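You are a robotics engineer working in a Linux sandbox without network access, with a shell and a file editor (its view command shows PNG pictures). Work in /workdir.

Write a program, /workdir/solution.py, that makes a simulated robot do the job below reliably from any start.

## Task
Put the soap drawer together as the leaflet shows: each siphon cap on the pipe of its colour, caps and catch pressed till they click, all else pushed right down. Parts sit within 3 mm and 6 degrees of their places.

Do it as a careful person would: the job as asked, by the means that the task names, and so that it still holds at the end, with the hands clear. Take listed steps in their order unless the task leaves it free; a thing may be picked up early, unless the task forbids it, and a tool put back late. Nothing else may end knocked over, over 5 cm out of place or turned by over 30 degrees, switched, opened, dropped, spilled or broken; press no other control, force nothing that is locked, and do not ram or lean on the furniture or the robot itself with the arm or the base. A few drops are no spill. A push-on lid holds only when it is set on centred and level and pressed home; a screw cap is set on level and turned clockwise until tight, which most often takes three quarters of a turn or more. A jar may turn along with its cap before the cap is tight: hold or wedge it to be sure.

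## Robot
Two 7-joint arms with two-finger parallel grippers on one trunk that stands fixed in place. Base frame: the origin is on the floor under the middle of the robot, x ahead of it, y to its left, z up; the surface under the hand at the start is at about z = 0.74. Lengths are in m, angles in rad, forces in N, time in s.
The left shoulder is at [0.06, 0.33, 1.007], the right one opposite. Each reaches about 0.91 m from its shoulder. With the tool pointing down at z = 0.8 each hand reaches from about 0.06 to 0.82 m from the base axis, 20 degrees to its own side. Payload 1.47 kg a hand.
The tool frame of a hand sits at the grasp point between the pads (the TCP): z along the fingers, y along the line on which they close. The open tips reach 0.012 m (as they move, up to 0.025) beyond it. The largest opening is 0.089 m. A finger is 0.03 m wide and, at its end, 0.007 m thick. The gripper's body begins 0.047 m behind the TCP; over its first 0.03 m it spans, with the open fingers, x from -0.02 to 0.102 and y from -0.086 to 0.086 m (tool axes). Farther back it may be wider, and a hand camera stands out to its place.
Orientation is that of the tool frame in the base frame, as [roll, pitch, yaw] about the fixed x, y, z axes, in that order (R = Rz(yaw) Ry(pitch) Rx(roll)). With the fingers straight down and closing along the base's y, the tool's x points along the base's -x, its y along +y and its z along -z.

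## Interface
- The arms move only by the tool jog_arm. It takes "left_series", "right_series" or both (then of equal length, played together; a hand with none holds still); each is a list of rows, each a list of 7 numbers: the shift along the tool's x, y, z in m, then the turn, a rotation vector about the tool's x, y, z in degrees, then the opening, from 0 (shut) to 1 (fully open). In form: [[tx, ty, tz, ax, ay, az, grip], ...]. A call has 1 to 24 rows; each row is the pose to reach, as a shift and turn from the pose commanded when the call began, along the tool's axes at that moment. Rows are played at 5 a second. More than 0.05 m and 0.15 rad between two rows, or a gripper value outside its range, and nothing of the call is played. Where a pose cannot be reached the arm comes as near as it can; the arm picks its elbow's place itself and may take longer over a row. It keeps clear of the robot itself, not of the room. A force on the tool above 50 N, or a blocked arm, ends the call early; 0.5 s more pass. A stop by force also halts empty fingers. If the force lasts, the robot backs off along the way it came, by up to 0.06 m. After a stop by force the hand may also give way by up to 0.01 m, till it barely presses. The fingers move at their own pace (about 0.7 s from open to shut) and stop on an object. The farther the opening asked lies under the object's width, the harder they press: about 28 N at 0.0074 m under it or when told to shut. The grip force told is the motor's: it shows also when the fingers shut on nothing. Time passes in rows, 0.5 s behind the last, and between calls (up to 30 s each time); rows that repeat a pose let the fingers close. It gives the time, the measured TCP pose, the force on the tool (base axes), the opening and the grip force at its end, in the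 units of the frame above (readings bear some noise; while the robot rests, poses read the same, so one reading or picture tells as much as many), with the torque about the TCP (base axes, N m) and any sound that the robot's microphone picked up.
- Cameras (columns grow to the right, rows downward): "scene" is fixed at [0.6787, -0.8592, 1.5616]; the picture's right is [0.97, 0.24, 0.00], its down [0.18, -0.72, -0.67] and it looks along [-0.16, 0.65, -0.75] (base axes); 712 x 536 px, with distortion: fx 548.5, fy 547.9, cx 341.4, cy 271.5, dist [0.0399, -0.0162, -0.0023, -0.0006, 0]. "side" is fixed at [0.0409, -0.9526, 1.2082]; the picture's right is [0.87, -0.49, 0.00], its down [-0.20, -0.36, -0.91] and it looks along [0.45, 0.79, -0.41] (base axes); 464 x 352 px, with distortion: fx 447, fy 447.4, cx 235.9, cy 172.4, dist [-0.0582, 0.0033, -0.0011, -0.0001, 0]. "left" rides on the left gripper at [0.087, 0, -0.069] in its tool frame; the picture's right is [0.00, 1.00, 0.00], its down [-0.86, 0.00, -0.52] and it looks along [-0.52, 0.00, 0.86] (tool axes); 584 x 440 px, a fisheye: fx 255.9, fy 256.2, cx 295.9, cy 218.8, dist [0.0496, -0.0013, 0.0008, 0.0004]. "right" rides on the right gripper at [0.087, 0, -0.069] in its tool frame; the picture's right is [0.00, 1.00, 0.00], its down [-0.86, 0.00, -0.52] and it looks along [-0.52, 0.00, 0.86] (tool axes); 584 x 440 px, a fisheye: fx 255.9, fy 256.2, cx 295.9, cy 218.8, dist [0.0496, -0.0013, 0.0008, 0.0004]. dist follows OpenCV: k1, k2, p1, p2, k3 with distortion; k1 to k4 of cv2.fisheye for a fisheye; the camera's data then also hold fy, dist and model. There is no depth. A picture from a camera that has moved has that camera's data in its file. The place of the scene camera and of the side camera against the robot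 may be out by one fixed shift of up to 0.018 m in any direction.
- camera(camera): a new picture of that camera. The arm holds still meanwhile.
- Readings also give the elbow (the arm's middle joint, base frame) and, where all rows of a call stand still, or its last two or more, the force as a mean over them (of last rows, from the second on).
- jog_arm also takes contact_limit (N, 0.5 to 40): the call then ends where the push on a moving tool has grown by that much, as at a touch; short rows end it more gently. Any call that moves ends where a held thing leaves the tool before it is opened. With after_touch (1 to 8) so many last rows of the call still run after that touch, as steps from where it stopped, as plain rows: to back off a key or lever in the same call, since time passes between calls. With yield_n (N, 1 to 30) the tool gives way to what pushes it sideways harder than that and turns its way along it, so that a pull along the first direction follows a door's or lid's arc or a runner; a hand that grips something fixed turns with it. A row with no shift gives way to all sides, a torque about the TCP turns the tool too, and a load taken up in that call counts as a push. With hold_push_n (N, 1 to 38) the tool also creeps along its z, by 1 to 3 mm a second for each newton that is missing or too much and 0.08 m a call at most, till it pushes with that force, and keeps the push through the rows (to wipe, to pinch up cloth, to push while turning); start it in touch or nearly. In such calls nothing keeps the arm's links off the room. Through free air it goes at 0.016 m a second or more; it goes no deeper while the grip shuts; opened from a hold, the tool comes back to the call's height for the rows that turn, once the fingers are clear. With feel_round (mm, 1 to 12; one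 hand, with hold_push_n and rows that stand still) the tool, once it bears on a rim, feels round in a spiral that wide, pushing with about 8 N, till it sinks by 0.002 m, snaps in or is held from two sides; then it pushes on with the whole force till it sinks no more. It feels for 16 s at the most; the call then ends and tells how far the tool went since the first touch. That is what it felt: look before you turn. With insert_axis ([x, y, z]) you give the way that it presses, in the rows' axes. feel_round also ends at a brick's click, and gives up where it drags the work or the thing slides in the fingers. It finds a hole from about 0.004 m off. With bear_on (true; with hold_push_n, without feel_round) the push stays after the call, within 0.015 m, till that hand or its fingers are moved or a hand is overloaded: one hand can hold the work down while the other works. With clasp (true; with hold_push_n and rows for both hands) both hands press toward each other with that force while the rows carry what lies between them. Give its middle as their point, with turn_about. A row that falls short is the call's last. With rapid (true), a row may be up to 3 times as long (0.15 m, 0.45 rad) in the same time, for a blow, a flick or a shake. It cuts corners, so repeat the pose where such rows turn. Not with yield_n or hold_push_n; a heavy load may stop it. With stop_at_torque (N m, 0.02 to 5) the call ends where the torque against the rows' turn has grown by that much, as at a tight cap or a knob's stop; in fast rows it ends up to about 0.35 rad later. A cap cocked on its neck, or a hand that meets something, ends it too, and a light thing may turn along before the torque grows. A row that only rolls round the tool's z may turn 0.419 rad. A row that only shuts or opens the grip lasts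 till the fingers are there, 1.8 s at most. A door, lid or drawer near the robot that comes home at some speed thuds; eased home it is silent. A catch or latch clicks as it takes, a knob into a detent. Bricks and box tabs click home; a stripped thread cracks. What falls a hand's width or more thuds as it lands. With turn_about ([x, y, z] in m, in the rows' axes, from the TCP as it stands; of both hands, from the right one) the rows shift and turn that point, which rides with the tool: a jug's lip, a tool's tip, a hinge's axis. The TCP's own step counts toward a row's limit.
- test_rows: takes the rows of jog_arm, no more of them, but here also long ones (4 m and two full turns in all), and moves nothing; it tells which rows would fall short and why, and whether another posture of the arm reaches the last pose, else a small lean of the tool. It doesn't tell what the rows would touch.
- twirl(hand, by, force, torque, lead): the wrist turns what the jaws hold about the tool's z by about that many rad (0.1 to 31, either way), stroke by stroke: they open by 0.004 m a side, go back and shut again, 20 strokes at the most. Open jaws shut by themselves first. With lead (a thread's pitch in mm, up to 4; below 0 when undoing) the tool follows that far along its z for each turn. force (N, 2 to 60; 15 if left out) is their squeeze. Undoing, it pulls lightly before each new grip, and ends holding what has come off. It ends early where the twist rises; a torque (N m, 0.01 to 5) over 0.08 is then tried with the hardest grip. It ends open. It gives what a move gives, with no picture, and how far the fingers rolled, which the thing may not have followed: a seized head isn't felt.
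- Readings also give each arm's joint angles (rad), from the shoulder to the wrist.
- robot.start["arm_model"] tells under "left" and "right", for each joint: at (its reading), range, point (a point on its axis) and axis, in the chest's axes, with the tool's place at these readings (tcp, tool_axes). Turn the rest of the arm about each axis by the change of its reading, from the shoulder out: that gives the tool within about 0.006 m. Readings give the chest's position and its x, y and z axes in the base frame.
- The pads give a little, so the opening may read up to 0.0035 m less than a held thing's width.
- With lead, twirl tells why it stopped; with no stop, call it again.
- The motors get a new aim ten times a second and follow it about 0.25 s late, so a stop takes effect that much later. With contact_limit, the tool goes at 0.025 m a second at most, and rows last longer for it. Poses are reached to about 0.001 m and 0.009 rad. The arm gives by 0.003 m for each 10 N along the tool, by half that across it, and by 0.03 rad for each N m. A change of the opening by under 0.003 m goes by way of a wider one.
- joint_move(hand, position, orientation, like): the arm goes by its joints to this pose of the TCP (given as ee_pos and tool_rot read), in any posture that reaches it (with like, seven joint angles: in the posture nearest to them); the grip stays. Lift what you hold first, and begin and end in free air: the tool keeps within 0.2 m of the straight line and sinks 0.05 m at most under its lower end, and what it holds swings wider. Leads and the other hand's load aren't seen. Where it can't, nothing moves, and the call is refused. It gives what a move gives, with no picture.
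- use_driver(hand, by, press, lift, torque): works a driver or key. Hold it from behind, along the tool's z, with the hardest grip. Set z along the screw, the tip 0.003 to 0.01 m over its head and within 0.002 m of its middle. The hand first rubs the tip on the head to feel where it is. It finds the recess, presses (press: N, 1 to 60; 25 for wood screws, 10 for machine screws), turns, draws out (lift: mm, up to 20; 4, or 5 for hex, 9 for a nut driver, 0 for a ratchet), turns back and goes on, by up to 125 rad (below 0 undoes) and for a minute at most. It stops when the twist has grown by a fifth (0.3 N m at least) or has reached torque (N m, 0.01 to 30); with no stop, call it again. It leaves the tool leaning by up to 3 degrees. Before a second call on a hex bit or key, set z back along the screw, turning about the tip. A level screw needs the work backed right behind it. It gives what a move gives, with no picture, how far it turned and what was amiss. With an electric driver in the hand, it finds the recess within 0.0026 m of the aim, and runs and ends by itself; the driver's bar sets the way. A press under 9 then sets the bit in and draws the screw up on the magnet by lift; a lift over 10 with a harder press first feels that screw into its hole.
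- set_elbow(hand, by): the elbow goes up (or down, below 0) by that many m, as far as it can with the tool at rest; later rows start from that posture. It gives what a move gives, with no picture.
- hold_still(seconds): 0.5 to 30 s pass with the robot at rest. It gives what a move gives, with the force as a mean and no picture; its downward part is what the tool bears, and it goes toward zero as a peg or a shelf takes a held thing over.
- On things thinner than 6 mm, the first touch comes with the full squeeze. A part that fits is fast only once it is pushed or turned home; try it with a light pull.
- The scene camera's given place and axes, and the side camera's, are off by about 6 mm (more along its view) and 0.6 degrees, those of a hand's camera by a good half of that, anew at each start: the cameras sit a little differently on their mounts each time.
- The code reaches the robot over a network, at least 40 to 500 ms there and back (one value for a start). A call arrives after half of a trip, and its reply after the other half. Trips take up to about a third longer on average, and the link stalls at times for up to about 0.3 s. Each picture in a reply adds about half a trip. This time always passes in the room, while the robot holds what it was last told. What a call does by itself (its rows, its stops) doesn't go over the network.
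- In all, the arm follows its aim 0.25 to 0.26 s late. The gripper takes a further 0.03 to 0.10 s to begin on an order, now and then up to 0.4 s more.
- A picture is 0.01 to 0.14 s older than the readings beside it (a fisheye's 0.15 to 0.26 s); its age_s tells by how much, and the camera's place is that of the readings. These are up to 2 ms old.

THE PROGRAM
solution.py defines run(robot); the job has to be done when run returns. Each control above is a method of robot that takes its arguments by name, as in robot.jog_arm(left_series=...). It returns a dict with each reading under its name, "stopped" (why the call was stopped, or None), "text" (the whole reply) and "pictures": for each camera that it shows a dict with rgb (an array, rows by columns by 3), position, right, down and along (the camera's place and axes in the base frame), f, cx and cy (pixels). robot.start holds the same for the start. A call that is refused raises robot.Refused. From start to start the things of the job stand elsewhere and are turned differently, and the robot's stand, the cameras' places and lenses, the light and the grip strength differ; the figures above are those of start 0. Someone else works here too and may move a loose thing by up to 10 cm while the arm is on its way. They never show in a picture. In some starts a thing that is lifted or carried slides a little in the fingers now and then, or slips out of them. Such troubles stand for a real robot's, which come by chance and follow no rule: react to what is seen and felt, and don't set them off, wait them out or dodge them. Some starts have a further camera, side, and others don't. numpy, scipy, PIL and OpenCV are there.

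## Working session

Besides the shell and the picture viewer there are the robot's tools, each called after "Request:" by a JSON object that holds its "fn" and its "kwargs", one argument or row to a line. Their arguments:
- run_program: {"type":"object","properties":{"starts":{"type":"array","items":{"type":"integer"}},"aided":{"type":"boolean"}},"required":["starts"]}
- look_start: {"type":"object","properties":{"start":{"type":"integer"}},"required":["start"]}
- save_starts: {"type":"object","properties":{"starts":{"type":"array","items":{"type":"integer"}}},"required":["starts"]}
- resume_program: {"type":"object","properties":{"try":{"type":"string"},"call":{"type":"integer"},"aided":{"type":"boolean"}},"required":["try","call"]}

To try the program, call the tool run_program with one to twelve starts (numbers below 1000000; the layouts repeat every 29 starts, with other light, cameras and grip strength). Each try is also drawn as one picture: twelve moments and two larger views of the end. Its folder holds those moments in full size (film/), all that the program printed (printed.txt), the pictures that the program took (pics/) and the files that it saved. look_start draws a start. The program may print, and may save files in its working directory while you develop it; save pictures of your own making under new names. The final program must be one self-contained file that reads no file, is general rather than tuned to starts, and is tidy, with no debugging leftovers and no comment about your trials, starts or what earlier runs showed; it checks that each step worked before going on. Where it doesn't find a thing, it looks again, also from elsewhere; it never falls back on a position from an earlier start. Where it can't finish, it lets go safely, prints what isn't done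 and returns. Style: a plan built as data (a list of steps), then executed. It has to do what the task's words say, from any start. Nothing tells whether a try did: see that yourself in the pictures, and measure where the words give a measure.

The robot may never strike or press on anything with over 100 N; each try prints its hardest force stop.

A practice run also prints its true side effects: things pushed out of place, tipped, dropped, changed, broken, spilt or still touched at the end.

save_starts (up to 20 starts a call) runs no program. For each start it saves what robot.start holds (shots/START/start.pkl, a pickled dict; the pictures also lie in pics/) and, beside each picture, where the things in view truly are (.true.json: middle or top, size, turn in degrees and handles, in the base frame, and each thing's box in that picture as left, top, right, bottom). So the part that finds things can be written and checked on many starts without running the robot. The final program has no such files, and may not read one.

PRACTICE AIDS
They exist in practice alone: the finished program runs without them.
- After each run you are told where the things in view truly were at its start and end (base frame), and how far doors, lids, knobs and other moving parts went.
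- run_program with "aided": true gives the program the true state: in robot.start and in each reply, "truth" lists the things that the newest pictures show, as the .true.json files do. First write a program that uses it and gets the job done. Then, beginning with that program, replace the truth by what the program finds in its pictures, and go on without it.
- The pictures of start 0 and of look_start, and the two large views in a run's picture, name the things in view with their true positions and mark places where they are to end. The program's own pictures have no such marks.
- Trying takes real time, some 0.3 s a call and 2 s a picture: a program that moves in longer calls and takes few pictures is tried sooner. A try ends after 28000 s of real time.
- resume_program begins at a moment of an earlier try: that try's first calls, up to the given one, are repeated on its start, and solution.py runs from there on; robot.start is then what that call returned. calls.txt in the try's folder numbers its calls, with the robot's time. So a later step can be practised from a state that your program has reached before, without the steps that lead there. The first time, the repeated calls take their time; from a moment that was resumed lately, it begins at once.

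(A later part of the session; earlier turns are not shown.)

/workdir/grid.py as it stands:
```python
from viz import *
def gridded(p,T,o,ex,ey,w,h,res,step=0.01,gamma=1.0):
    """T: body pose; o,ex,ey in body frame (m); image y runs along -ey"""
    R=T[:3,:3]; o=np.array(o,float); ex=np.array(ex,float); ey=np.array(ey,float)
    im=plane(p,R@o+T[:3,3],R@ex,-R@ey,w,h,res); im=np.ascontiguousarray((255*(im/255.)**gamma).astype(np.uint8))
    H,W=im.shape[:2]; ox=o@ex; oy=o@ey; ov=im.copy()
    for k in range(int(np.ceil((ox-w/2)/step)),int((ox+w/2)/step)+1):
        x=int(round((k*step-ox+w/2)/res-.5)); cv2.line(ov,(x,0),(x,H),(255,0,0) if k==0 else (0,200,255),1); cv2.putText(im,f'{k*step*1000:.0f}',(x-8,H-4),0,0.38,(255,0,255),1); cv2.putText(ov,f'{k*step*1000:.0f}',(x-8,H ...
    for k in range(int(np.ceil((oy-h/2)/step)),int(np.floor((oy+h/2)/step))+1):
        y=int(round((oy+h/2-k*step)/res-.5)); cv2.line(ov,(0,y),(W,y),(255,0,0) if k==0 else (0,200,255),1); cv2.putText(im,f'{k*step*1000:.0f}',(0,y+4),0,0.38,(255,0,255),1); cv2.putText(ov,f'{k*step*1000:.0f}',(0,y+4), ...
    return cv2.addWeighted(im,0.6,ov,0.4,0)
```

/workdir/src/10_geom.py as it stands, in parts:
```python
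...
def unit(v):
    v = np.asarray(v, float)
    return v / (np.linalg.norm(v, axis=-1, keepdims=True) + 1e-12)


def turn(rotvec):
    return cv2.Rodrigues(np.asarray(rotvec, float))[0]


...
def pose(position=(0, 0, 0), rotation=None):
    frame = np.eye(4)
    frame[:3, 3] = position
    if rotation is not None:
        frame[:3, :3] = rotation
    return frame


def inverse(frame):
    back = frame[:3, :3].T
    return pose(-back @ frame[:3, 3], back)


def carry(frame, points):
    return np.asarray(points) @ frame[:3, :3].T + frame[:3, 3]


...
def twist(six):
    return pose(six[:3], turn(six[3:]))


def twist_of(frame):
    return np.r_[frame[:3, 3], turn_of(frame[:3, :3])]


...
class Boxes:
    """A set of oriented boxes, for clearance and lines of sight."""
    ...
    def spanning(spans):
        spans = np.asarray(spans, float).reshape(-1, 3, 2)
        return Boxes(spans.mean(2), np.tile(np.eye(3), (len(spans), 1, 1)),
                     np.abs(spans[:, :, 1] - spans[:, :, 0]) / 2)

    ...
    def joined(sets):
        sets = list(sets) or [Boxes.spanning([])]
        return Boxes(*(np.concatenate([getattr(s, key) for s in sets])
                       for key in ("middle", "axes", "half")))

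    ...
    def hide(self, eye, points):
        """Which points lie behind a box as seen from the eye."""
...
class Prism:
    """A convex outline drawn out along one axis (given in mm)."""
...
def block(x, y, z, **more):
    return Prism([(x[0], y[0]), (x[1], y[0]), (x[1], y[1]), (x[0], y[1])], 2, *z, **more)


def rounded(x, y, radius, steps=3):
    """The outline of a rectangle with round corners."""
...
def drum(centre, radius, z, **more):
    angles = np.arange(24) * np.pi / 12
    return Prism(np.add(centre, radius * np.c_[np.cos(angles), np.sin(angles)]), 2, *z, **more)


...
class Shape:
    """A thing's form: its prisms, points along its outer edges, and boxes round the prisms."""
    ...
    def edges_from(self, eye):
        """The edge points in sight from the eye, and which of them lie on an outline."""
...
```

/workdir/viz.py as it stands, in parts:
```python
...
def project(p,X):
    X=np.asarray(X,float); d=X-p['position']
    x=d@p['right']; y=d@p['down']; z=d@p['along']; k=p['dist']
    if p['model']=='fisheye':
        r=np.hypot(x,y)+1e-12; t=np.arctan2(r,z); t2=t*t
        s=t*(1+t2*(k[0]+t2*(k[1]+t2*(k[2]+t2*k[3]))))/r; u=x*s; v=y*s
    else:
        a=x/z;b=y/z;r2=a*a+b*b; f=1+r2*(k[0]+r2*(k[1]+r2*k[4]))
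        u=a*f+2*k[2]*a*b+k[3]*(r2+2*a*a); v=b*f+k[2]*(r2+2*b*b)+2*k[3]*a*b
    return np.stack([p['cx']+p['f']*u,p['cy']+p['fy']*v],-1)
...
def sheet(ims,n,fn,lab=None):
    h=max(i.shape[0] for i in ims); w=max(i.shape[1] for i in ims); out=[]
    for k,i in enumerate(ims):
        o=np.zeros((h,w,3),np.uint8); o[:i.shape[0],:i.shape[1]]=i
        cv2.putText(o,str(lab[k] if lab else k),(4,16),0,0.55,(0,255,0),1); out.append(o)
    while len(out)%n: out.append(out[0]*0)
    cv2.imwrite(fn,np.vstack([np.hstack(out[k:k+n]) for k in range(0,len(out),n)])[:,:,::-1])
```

View /workdir/v/a.png

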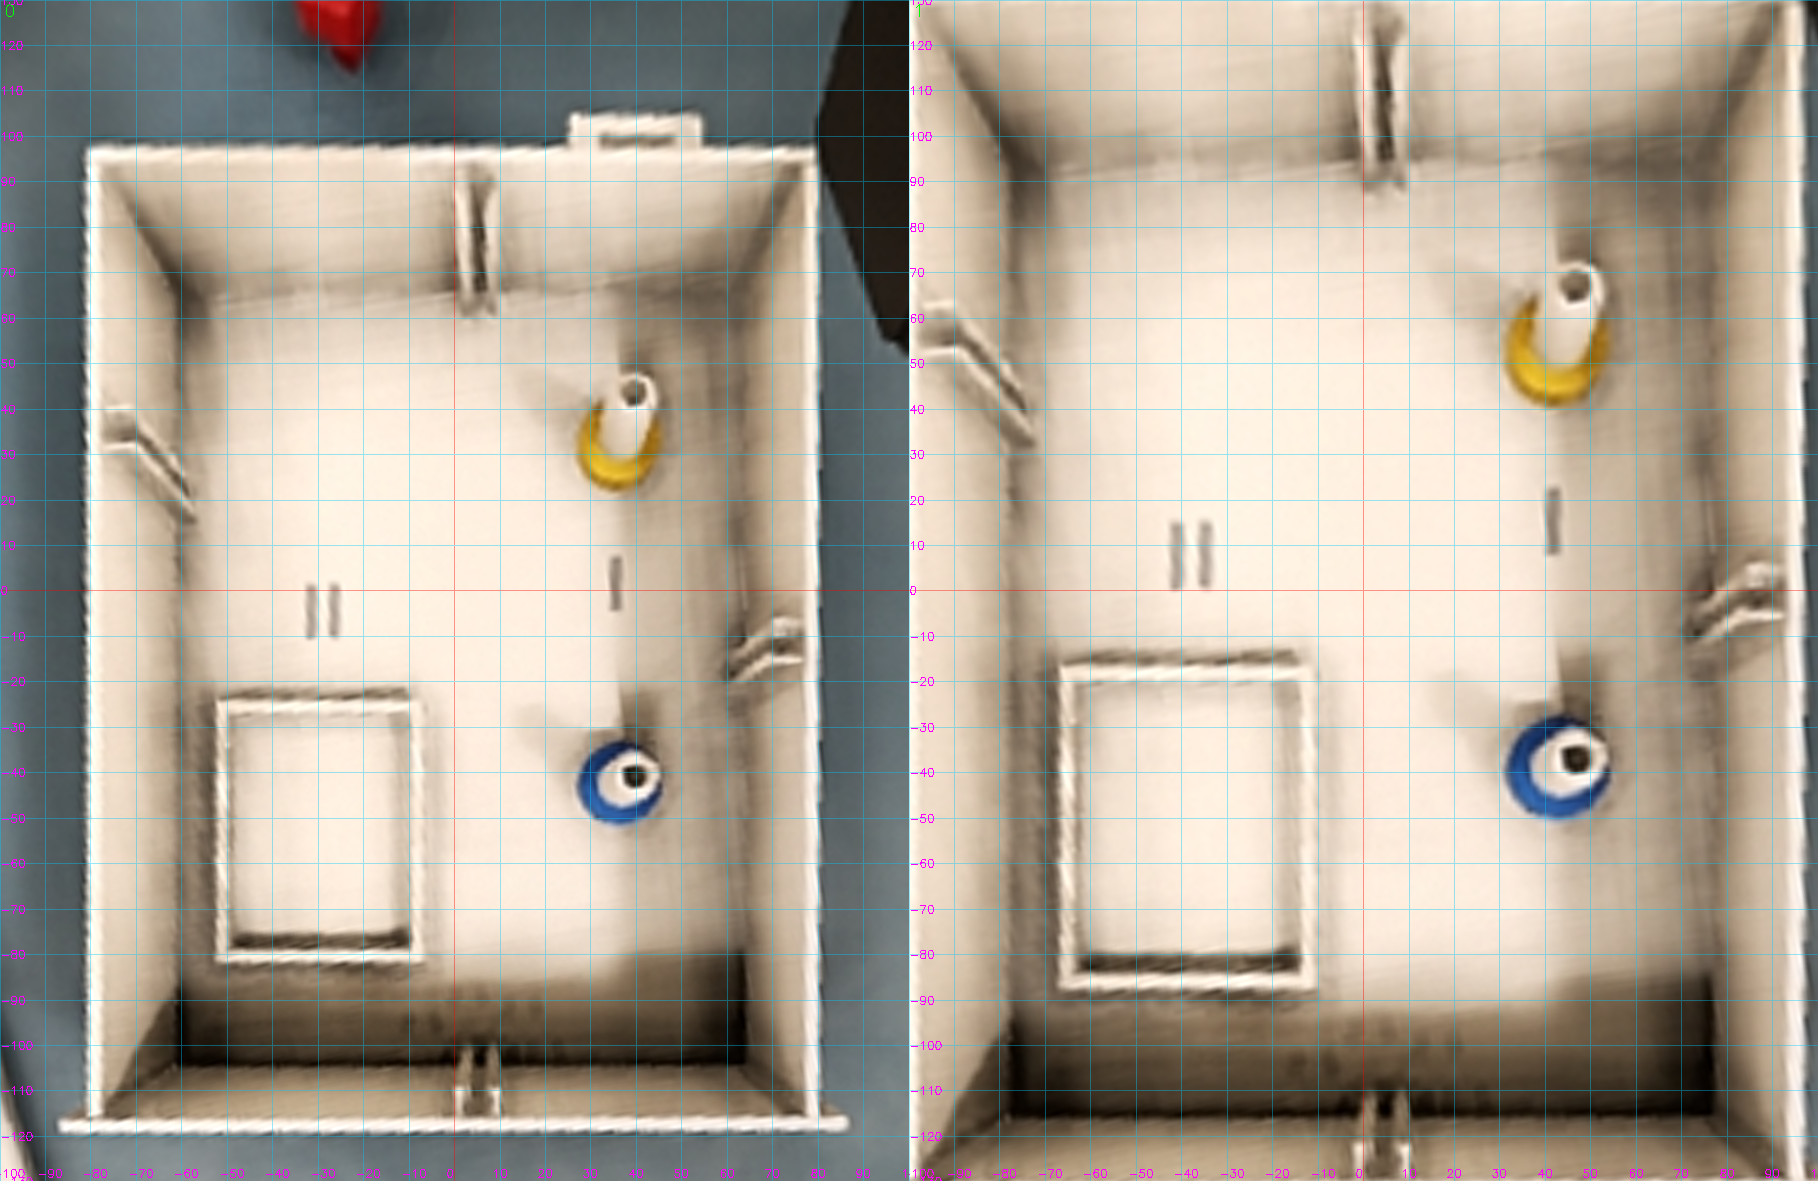

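```bash
cd /workdir; cat > src/30_fit.py <<'E'

# ---------------------------------------------------------------- fitting forms to pictures

def ramp(value, low, high):
    return np.clip((value - low) / (high - low), 0, 1)


def likeness(colour, rgb):
    """How much each pixel (float, 0 to 1) looks like the named colour, from 0 to 1."""
    hsv = cv2.cvtColor(rgb.reshape(-1, 1, 3), cv2.COLOR_RGB2HSV).reshape(rgb.shape)
    hue, saturation, value = hsv[..., 0], hsv[..., 1], hsv[..., 2]

    def near(middle, width):
        return ramp(width - np.abs((hue - middle + 180) % 360 - 180), -4, 4)

    if colour in HUES:
        middle, width, least = HUES[colour]
        return near(middle, width) * ramp(saturation, least - 0.08, least + 0.08) * ramp(value, 0.05, 0.12)
    bluish = ramp((rgb[..., 2] - rgb[..., 0]) / (value + 0.03), -0.02, 0.08)
    if colour == "table":
        return bluish * near(200, 35) * (1 - ramp(saturation, 0.62, 0.72))
    if colour == "black":
        return (1 - bluish) * (1 - ramp(value, 0.3, 0.42)) * (1 - ramp(saturation * value, 0.1, 0.16))
    return (1 - bluish) * ramp(value, 0.16, 0.3) * (1 - ramp(saturation, 0.42, 0.56))


class Lens:
    """How a hand camera really sits, as a twist from its given place, and how well that is known."""

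    def __init__(self):
        self.twist = np.zeros(6)
        self.weight = np.diag(1 / np.repeat([0.003, 0.005], 3) ** 2)


class View:
    """One fisheye picture with the place of its camera and whatever of the robot blocks it."""

    def __init__(self, picture, lens, blockers):
        self.rgb = cv2.GaussianBlur(picture["rgb"].astype(np.float32) / 255, (0, 0), 0.6)
        axes = np.c_[picture["right"], picture["down"], picture["along"]]
        self.given = pose(picture["position"], Rotation.from_matrix(axes).as_matrix())
        self.focal = np.array([picture["f"], picture["fy"]])
        self.centre = np.array([picture["cx"], picture["cy"]])
        self.bend = np.r_[np.asarray(picture["dist"])[3::-1], 1]
        self.lens, self.blockers = lens, blockers
        lit = cv2.morphologyEx((picture["rgb"].max(2) > 6).astype(np.uint8), cv2.MORPH_CLOSE,
                               np.ones((15, 15), np.uint8))
        self.valid = cv2.erode(lit, np.ones((9, 9), np.uint8), borderValue=0) > 0

    @property
    def frame(self):
        return self.given @ twist(self.lens.twist)

    def image_of(self, local):
        side = np.hypot(local[..., 0], local[..., 1]) + 1e-12
        angle = np.arctan2(side, local[..., 2])
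        scale = angle * np.polyval(self.bend, angle ** 2) / side
        return local[..., :2] * scale[..., None] * self.focal + self.centre

    def pixels(self, points):
        return self.image_of(carry(inverse(self.frame), points))

    def shows(self, pixels):
        rows, columns = self.valid.shape
        at = np.rint(pixels).astype(int)
        return self.valid[at[..., 1].clip(0, rows - 1), at[..., 0].clip(0, columns - 1)]

    def sample(self, pixels, image=None):
        pixels = pixels.astype(np.float32)
        return cv2.remap(self.rgb if image is None else image, pixels[..., 0], pixels[..., 1],
                         cv2.INTER_LINEAR, borderMode=cv2.BORDER_REPLICATE)


@dataclass
class Edges:
    """Edge points of a form and where a picture shows them."""
    view: View
    points: np.ndarray
    normals: np.ndarray
    found: np.ndarray
    trust: np.ndarray
    outline: np.ndarray
    index: np.ndarray


def find_edges(view, shape, frame, blockers, reach):
    """Looks up to `reach` pixels across each edge in sight for the step in colour that belongs to it."""
    eye = view.frame[:3, 3]
    index, outline = shape.edges_from(carry(inverse(frame), eye))
    points = carry(frame, shape.points[index])
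    here = view.pixels(points)
    keep = view.shows(here) & ~Boxes.joined([view.blockers, blockers]).hide(eye, points)
    index, outline, points, here = index[keep], outline[keep], points[keep], here[keep]
    if len(index) < 3:
        return None
    along = view.pixels(points + 1e-4 * shape.tangents[index] @ frame[:3, :3].T) - here
    length = np.linalg.norm(along, axis=1) * 1e4 * np.linalg.norm(points - eye, axis=1) / view.focal[0]
    along = unit(along)
    normals = along[:, ::-1] * [1, -1]
    outward = view.pixels(points + 1e-4 * shape.outward[index] @ frame[:3, :3].T) - here
    normals *= np.where((normals * outward).sum(1) < 0, -1, 1)[:, None]
    steps = np.arange(-np.ceil(2 * reach) - 5, np.ceil(2 * reach) + 6) / 2
    line = here[:, None] + steps[:, None] * normals[:, None]
    strips = [view.sample(line + side * along[:, None]) for side in (-1.0, 0.0, 1.0)]
    profile = sum(strips) / 3
    change = np.linalg.norm(profile[:, 2:] - profile[:, :-2], axis=2)[:, 2:-2]
    own = np.zeros(profile.shape[:2])
    for colour in set(shape.colours[index]):
        rows = shape.colours[index] == colour
        own[rows] = likeness(colour, profile[rows])
    inner, outer = own[:, :-6], own[:, 6:]
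    level = profile.max(2)
    strength = np.minimum(change / (0.25 + (level[:, :-6] + level[:, 6:]) / 2), 0.5)
    crosswise = np.linalg.norm(strips[0] - strips[2], axis=2)[:, 3:-3] / 2
    fitting = np.where(outline[:, None], inner * (1 - 0.75 * outer), 0.25 * inner * outer)
    merit = np.sqrt(strength) * fitting * ramp(change - crosswise, 0, 0.02) * ramp(strength, 0.012, 0.04)
    peak = (change[:, 1:-1] >= change[:, :-2]) & (change[:, 1:-1] > change[:, 2:])
    offsets = steps[4:-4]
    best = (merit[:, 1:-1] * peak * np.exp(-(offsets / reach) ** 2)).argmax(1)
    rows = np.arange(len(best))
    before, top, after = (change[rows, best + k] for k in range(3))
    offset = offsets[best] + np.clip(0.25 * (before - after) / (before - 2 * top + after - 1e-9), -0.3, 0.3)
    trust = np.minimum(merit[rows, best + 1] * peak[rows, best] / 0.4, 1) * ramp(length, 0.15, 0.5)
    return Edges(view, shape.points[index], normals, here + offset[:, None] * normals, trust, outline, index)


def misfit(edges, frame):
    """The edges' errors in pixels, and their slopes by a twist of the thing and of the camera."""
    view = edges.view
    to_camera = inverse(view.frame) @ frame
    local = carry(to_camera, edges.points)
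    here = view.image_of(local)
    slope = np.stack([((view.image_of(local + 1e-5 * axis) - here) * edges.normals).sum(1)
                      for axis in np.eye(3)], 1) / 1e-5
    own = slope @ to_camera[:3, :3]
    return (((here - edges.found) * edges.normals).sum(1),
            np.c_[own, np.cross(edges.points, own)], -np.c_[slope, np.cross(local, slope)])


@dataclass
class Fit:
    """A form being fitted. `weight` ties its frame to `prior`, as a twist in its own axes."""
    shape: Shape
    frame: np.ndarray
    weight: np.ndarray
    blockers: Boxes
    prior: np.ndarray = None
    score: float = 0.0
    support: float = 0.0
    known: np.ndarray = None


def leeway(frame, axes, shift, swing):
    """The weight for a frame that may shift along and swing about the given axes by so much."""
    own = frame[:3, :3].T @ axes
    weight = np.zeros((6, 6))
    weight[:3, :3] = own @ np.diag(1 / np.square(shift)) @ own.T
    weight[3:, 3:] = own @ np.diag(1 / np.square(swing)) @ own.T
    return weight


def adjust(fits, views, reaches=(8, 5, 3, 2, 1.5), calibrate=False):
    """Moves the forms, and if asked the cameras, till the forms' edges lie on those in the pictures."""
    lenses = list(dict.fromkeys(view.lens for view in views)) if calibrate else []
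    former = [lens.twist.copy() for lens in lenses]
    spans = [np.arange(6 * k, 6 * k + 6) for k in range(len(fits) + len(lenses))]
    for fit in fits:
        fit.prior = fit.frame.copy() if fit.prior is None else fit.prior
    for reach in reaches:
        sets = [(k, edges) for k, fit in enumerate(fits) for view in views
                if (edges := find_edges(view, fit.shape, fit.frame, fit.blockers, reach))]
        for width in (reach / 2, reach / 3, reach / 4):
            weight, pull = np.zeros((6 * len(spans),) * 2), np.zeros(6 * len(spans))
            priors = [(fit.weight, twist_of(inverse(fit.prior) @ fit.frame)) for fit in fits]
            priors += [(lens.weight, lens.twist - old) for lens, old in zip(lenses, former)]
            for span, (tie, off) in zip(spans, priors):
                weight[np.ix_(span, span)] += tie
                pull[span] += tie @ off
            for k, edges in sets:
                error, slopes, camera = misfit(edges, fits[k].frame)
                span = spans[k]
                if calibrate:
                    slopes = np.c_[slopes, camera]
                    span = np.r_[span, spans[len(fits) + lenses.index(edges.view.lens)]]
                share = edges.trust / (1 + (error / width) ** 2) ** 2
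                weight[np.ix_(span, span)] += slopes.T @ (slopes * share[:, None])
                pull[span] += slopes.T @ (error * share)
            step = -np.linalg.solve(weight, pull)
            for fit, span in zip(fits, spans):
                fit.frame = fit.frame @ twist(step[span])
            for lens, span in zip(lenses, spans[len(fits):]):
                lens.twist = lens.twist + step[span]
    spread = np.linalg.inv(weight)
    for lens, span in zip(lenses, spans[len(fits):]):
        lens.weight = np.linalg.inv(spread[np.ix_(span, span)])
    for k, fit in enumerate(fits):
        hits = [(edges.trust * np.exp(-(misfit(edges, fit.frame)[0] / 0.9) ** 2))[edges.outline]
                for j, edges in sets if j == k]
        hits = np.concatenate(hits + [np.zeros(1)])
        fit.score, fit.support, fit.known = hits.mean(), hits.sum(), spread[np.ix_(spans[k], spans[k])]
    return sets
E
cat > dev.py <<'E'
import glob, pickle, json, time
for _f in sorted(glob.glob('/workdir/src/[0-9]*.py')): exec(compile(open(_f).read(),_f,'exec'))
from viz import sheet, project, plane, facing
from grid import gridded
np.set_printoptions(precision=3,suppress=True,linewidth=170)
CAMT=pose([0.087,0,-0.069],np.c_[[0,1,0],[-0.8559,0,-0.5171],[-0.5171,0,0.8559]])
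def corrected(p,v):
    q=dict(p); F=v.frame; q.update(position=F[:3,3],right=F[:3,0],down=F[:3,1],along=F[:3,2]); return q
def overlay(v,items,scale=3,pad=15,size=None,dots=True):
    pts=np.concatenate([v.pixels(carry(f,s.corners)) for s,f in items[:1]])
    lo=np.maximum(pts.min(0)-pad,0).astype(int); hi=np.minimum(pts.max(0)+pad,v.valid.shape[::-1]).astype(int)
    if (hi-lo).min()<4: return np.zeros((10,10,3),np.uint8)
    if size: scale=min(size[0]/(hi-lo)[0],size[1]/(hi-lo)[1])
    M=np.array([[scale,0,-lo[0]*scale],[0,scale,-lo[1]*scale]],float)
    im=cv2.warpAffine((v.rgb*255).astype(np.uint8),M,tuple(((hi-lo)*scale).astype(int).tolist()),flags=cv2.INTER_CUBIC)
    for s,f in items:
        eye=v.frame[:3,3]; idx,o=s.edges_from(carry(inverse(f),eye)); P=carry(f,s.points[idx]); h=v.blockers.hide(eye,P)
        for u,oo,hh in zip((v.pixels(P)-lo)*scale,o,h):
            if not hh: cv2.circle(im,(int(u[0]*16),int(u[1]*16)),14,(0,255,0) if oo else (255,0,255),-1,cv2.LINE_AA,4)
    return im
def paramfit(make,p0,free,fits,views,which=0,its=4,reach=2):
    """offline: fit dimensions; make(dict)->Shape. Uses faces' displacement."""
    p=dict(p0)
    for it in range(its):
        sh=make(p); 
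        for f in [fits[which]]: f.shape=sh
        sets=[e for k,e in adjust(fits,views,(reach,)) if k==which]; F=fits[which].frame
        # displacement of edge points per parameter
        def owner(s):
            A=np.array([e[0] for q in s.prisms if q.drawn for e in q.edges]); B=np.array([e[1] for q in s.prisms if q.drawn for e in q.edges]); return A,B
        A,B=owner(sh); d=B-A; t=(((sh.points[:,None]-A)*d).sum(2)/(d*d).sum(1)).clip(0,1)
        j=np.linalg.norm(A+t[...,None]*d-sh.points[:,None],axis=2).argmin(1); t=t[np.arange(len(j)),j][:,None]
        D=[]
        for k in free:
            q=dict(p); q[k]+=0.01; A2,B2=owner(make(q)); D.append(((A2[j]*(1-t)+B2[j]*t)-sh.points)/0.01)
        H=np.eye(len(free)+6)*0.3; H[:6,:6]=fits[which].weight; g=np.zeros(len(H))
        for e in sets:
            r,J,_=misfit(e,F); J=np.c_[J,np.stack([(J[:,:3]*x[e.index]).sum(1) for x in D],1)]; w=e.trust/(1+(r/0.7)**2)**2
            H+=J.T@(J*w[:,None]); g+=J.T@(r*w)
        s=-np.linalg.solve(H,g); fits[which].frame=F@twist(s[:6])
        for k,x in zip(free,s[6:]): p[k]+=x
    sd=np.sqrt(np.diag(np.linalg.inv(H)))[6:]
    print(' '.join(f'{k}={p[k]:.2f}({x:.2f})' for k,x in zip(free,sd))); fits[which].shape=make(p)
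    return p
def flat(F,sz=1e-5,st=1e-5): return leeway(F,np.eye(3),[.1,.1,sz],[st,st,1])
def openhand(p):
    G=pose(p['position'],np.c_[p['right'],p['down'],p['along']])@inverse(CAMT)
    return Boxes.spanning(np.array([[[-20,20],[s*41,s*64],[-35,16]] for s in (1,-1)]+[[[-30,40],[-90,90],[-150,-30]]])/1000).at(G)
E
cat > src/20_forms.py <<'E'
HUES = {"red": (357, 12, 0.6), "orange": (22, 11, 0.58), "yellow": (50, 13, 0.58), "green": (122, 25, 0.4),
        "teal": (170, 14, 0.5), "blue": (214, 16, 0.62), "purple": (285, 28, 0.42)}
E
cat > m1.py <<'E'
from dev import *
P=pickle.load(open('runs/004_start1/pics.pkl','rb'))
L=Lens(); V=[View(p,L,openhand(p)) for p in P[9:24]]
def shell(p):
    w,l,h,t=p['w'],p['l'],52,p['t']
    return Shape('white',[block((-w,-w+t),(-l,l),(0,h)),block((w-t,w),(-l,l),(0,h)),block((-w,w),(l-t,l),(0,h)),block((-p['f'],p['f']),(-l,-l+t),(0,h)),
      block((-w,w),(-l,l),(0,3)),block((p['s0'],p['s1']),(l,p['sy']),(p['sz0'],p['sz'])),
      drum((p['px'],p['by']),p['cr'],(3,p['ch']),colour='blue'),drum((p['px'],p['yy']),p['cr'],(3,p['ch']),colour='yellow'),
      drum((p['px'],p['by']),p['pr'],(3,p['ph'])),drum((p['px'],p['yy']),p['pr'],(3,p['ph']))])
p=dict(w=78,l=105,t=3,f=84,s0=25,s1=55,sy=121,sz0=20,sz=40,px=40,by=-30,yy=58,cr=10.5,ch=9,pr=6,ph=30)
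F=pose([0.515,0.066,0.74],turn([0,0,np.radians(-99)]))@pose([0,-0.008,0])
fit=Fit(shell(p),F,flat(F),Boxes.joined([]))
for it in range(3):
    L.weight=Lens().weight
    t=time.time(); sets=adjust([fit],V,(8,5,3,2,1.5) if it==0 else (2,1.5),calibrate=True); print(time.time()-t,fit.score,L.twist*1000,np.sqrt(np.diag(np.linalg.inv(L.weight)))*1000,fit.frame[:3,3]*1000)
    p=paramfit(shell,p,[k for k in p if k!='sz0'],[fit],V,reach=4 if it==0 else 2)
for v in V:
    f=Fit(fit.shape,fit.frame,leeway(F,np.eye(3),[.1,.1,.1],[1e-5,1e-5,1]),fit.blockers); adjust([f],[v],(3,2,1.5)); print(twist_of(inverse(fit.frame)@f.frame)*1000,round(f.score,2))
pickle.dump((L.twist,fit.frame),open('cal004L.pkl','wb'))
sheet([overlay(V[i],[(fit.shape,fit.frame)],size=(800,700)) for i in (2,5)],2,'v/a.png')
E
python3 m1.py
```

```text
0.5775923728942871 0.535486440665035 [ 1.156  2.09   7.309 -1.937 -6.043  4.703] [0.113 0.124 0.06  0.707 0.513 0.415] [507.474  67.813 740.   ]
w=78.01(0.03) l=105.02(0.03) t=2.88(0.05) f=83.94(0.12) s0=26.19(0.17) s1=56.16(0.24) sy=121.26(0.20) sz=39.83(0.31) px=40.88(0.08) by=-28.52(0.18) yy=59.82(0.11) cr=10.29(0.09) ch=11.70(0.57) pr=5.84(0.07) ph=29.67(0.50)
0.20827341079711914 0.593901185859119 [ 1.217  2.05   7.251 -2.194 -6.304  4.71 ] [0.108 0.121 0.059 0.685 0.495 0.397] [507.495  67.805 740.   ]
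w=78.02(0.03) l=105.03(0.03) t=2.88(0.04) f=83.95(0.12) s0=26.29(0.17) s1=56.22(0.24) sy=121.27(0.20) sz=39.86(0.31) px=41.03(0.07) by=-28.11(0.11) yy=60.00(0.12) cr=10.39(0.09) ch=11.99(0.46) pr=5.89(0.06) ph=29.74(0.48)
0.20656323432922363 0.5999187469681052 [ 1.246  2.073  7.232 -2.127 -6.38   4.674] [0.107 0.12  0.058 0.681 0.488 0.39 ] [507.486  67.833 740.   ]
w=78.03(0.03) l=105.04(0.03) t=2.88(0.04) f=83.95(0.12) s0=26.30(0.17) s1=56.22(0.24) sy=121.27(0.20) sz=39.89(0.31) px=41.05(0.07) by=-28.08(0.11) yy=60.04(0.12) cr=10.41(0.09) ch=12.03(0.46) pr=5.89(0.06) ph=30.09(0.48)
[ 0.143 -0.063 -0.186  0.     0.     0.109] 0.73
[-0.094 -0.057  0.007  0.    -0.     1.145] 0.54
[ 0.142 -0.109  0.111  0.    -0.    -0.482] 0.54
[ 0.117  0.377  0.307  0.    -0.     2.165] 0.74
[ 0.078 -0.105 -0.009  0.     0.    -0.055] 0.68
[ 0.125 -0.328 -0.154  0.    -0.     0.43 ] 0.66
[-0.13   0.1    0.096  0.    -0.    -0.082] 0.78
[-0.331 -0.061 -0.143  0.     0.     0.024] 0.66
[-0.2   -0.122  0.61   0.    -0.     0.987] 0.69
[-0.162 -0.052  0.01   0.    -0.     0.199] 0.73
[-0.214  0.119  0.31   0.    -0.    -0.139] 0.73
[ 0.189 -0.429  0.013  0.    -0.    -0.059] 0.7
[-0.428 -0.124 -0.075 -0.    -0.    -0.571] 0.67
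[ 0.069 -0.059 -0.229  0.    -0.    -0.102] 0.57
[ 0.002  0.263 -0.449  0.     0.    -0.097] 0.57
```

```bash
cd /workdir; cat > m2.py <<'E'
from dev import *
P=pickle.load(open('runs/004_start1/pics.pkl','rb'))
L=Lens(); L.twist,F=pickle.load(open('cal004L.pkl','rb'))
C=[corrected(p,View(p,L,None)) for p in P[:36]]
for i in range(9,24): print(i,carry(inverse(F),C[i]['position'])*1000,end=';')
r=0.000105; g=2.0
ims=[gridded(C[16],F,[0.005,-0.096,0.025],X,Z,0.05,0.06,r,0.005,g),
 gridded(C[15],F,[0.005,-0.098,0.046],X,Y,0.05,0.06,r,0.005,g),
 gridded(C[14],F,[0.041,0.11,0.040],X,Y,0.05,0.06,r,0.005,g),
 gridded(C[14],F,[0.005,0.096,0.046],X,Y,0.05,0.06,r,0.005,g),
 gridded(C[12],F,[0.069,0.0,0.025],Y,Z,0.05,0.06,r,0.005,g),
 gridded(C[13],F,[-0.069,0.045,0.025],Y,Z,0.05,0.06,r,0.005,g),
 gridded(C[9],F,[-0.035,-0.04,0.011],X,Y,0.08,0.096,r*1.6,0.005,g),
 gridded(C[22],F,[0.041,0.11,0.040],X,Y,0.05,0.06,r,0.005,g)]
sheet(ims,4,'v/a.png')
E
python3 m2.py
```

```text
9 [  8.125 -45.436 253.671];10 [-47.982 -18.034 251.999];11 [ 45.693  34.28  252.575];12 [-24.778 -10.823 187.953];13 [ 36.729  10.339 186.571];14 [ 14.44   52.088 195.952];15 [ 14.89  -98.164 205.078];16 [ -4.337  10.562 203.978];17 [  32.213 -204.084  170.847];18 [-21.004  -7.184 178.505];19 [-20.352  -7.922 178.909];20 [  1.969  57.726 180.693];21 [ 18.841 -42.745 177.786];22 [ 74.237 -84.112 195.298];23 [ 40.368 123.272 196.685];
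```

View /workdir/v/a.png

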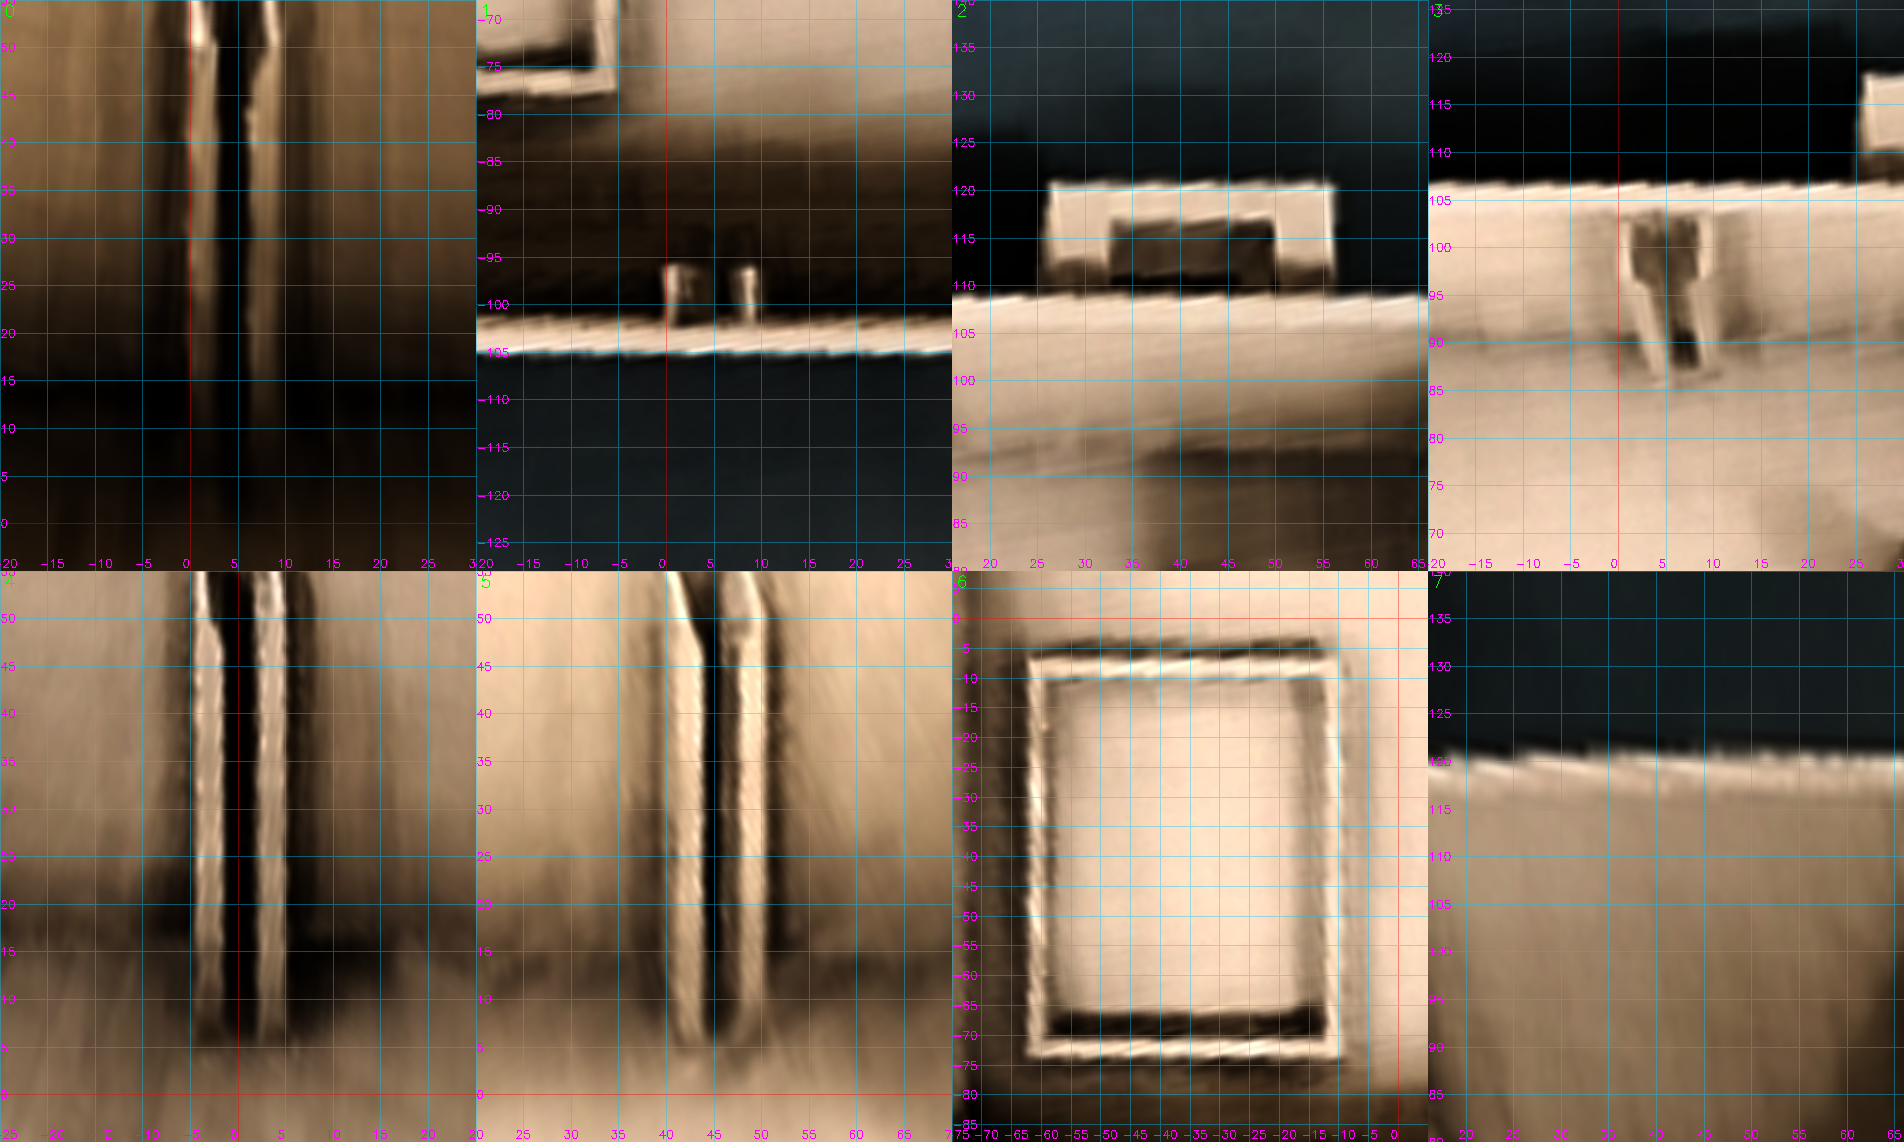

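```bash
cd /workdir; cat > m3.py <<'E'
from dev import *
P=pickle.load(open('runs/004_start1/pics.pkl','rb'))
L=Lens(); L.twist,FS=pickle.load(open('cal004L.pkl','rb')); R=Lens()
V=[View(p,L if p['cam']=='left' else R,openhand(p)) for p in P]
NB=Boxes.joined([])
def at(x,y,z,yaw): return pose([x,y,z],turn([0,0,np.radians(yaw)]))
s=lambda a:(-a,a)
cup=lambda p:Shape('purple',[Prism(rounded(s(p['w']),s(p['l']),p['r']),2,0,p['h'])],2)
cover=lambda p:Shape('teal',[Prism(rounded(s(p['w']),s(p['l']),p['r']),2,p['z0'],p['z1']),drum((0,p['cy']),p['cr'],(p['z1'],p['h'])),block(s(p['sw']),s(p['sl']),(0,p['z0']))],2)
sieve=lambda p:Shape('black',[block(s(p['w']),s(p['l']),(p['z0'],p['z1'])),block(s(p['tw']),s(p['tt']),(p['z1'],p['h']))],2)
cap=lambda p:Shape('yellow',[drum((0,0),p['r'],(0,p['z'])),drum((0,0),p['R'],(p['z'],p['h']))],2)
panel=lambda p:Shape('white',[block(s(p['w']),(p['y0'],p['y1']),(0,p['h'])),block((p['c0'],p['c1']),(p['y1'],p['y2']),(0,p['ch'])),block((-p['c1'],-p['c0']),(p['y1'],p['y2']),(0,p['ch']))],3)
M={'cup':(cup,dict(w=23,l=30,r=4,h=36),at(.638,-.173,.74,-57),range(36,40)),
'sieve':(sieve,dict(w=38,l=21.5,z0=8,z1=12,tw=16,tt=2,h=40),at(.514,-.24,.74,-168+90),range(40,44)),
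'cover':(cover,dict(w=37,l=51,r=3,z0=10,z1=13,cy=-18,cr=18,h=29,sw=30,sl=44),at(.69,-.353,.74,-99),range(44,48)),
'panel':(panel,dict(w=91,y0=-7,y1=3,h=68,c0=76,c1=88,y2=11,ch=58),at(.398,-.232,.74,-99),range(48,52)),
'cap':(cap,dict(r=10,z=28,R=12,h=32),at(.537,-.104,.74,0),range(52,56))}
M['sieve']=(sieve,M['sieve'][1],at(.514,-.24,.74,-168),range(40,44))
fits={k:Fit(m[0](m[1]),m[2],flat(m[2]),NB) for k,m in M.items()}
pp={k:m[1] for k,m in M.items()}
sh=eval(open('m1.py').read().split('return ')[1].split('\np=dict')[0].replace("p['","q['"),globals()|dict(w=78,l=105,h=52,t=3,q=dict(f=84,s0=26,s1=56,sy=121,sz0=20,sz=40,px=41,by=-28,yy=60,cr=10.5,ch=12,pr=6,ph=30)))
shf=Fit(sh,FS,np.eye(6)*1e10,NB)
for it in range(3):
    R.weight=Lens().weight
    adjust([fits['cup'],fits['cap'],shf]+([fits['cover'],fits['panel']] if it else []),V[36:],(8,6,4,3,2) if it==0 else (3,2),calibrate=True); print(R.twist*1000)
    for k,m in M.items():
        vs=[V[i] for i in m[3]]; adjust([fits[k]],vs,(6,4,3)); print(k,end=' ')
        pp[k]=paramfit(m[0],pp[k],list(pp[k]),[fits[k]],vs,reach=(6,3,2)[it],its=3)
pickle.dump((R.twist,{k:f.frame for k,f in fits.items()}),open('cal004R.pkl','wb'))
sheet([overlay(V[i],[(fits[k].shape,fits[k].frame)],size=(460,330)) for k,m in M.items() for i in m[3] if k!='cup'],4,'v/a.png')
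E
python3 m3.py | tail -6
```

```text
[-0.654 -1.581 -2.422  0.926  1.848  0.961]
cup w=22.47(0.09) l=29.01(0.08) r=2.21(0.35) h=36.34(0.15)
sieve w=37.81(0.10) l=21.58(0.08) z0=8.06(0.25) z1=10.83(0.18) tw=15.64(0.21) tt=1.88(0.13) h=39.32(0.20)
cover w=37.06(0.06) l=51.15(0.08) r=3.44(0.38) z0=14.80(0.29) z1=15.12(0.11) cy=-18.05(0.18) cr=17.92(0.10) h=29.18(0.28) sw=28.44(0.20) sl=44.00(1.83)
panel w=90.27(0.16) y0=-7.77(1.06) y1=3.41(1.06) h=67.18(0.20) c0=76.72(1.14) c1=90.88(0.17) y2=11.36(1.06) ch=55.63(0.47)
cap r=10.21(0.09) z=27.27(0.48) R=12.08(0.11) h=30.47(0.22)
```

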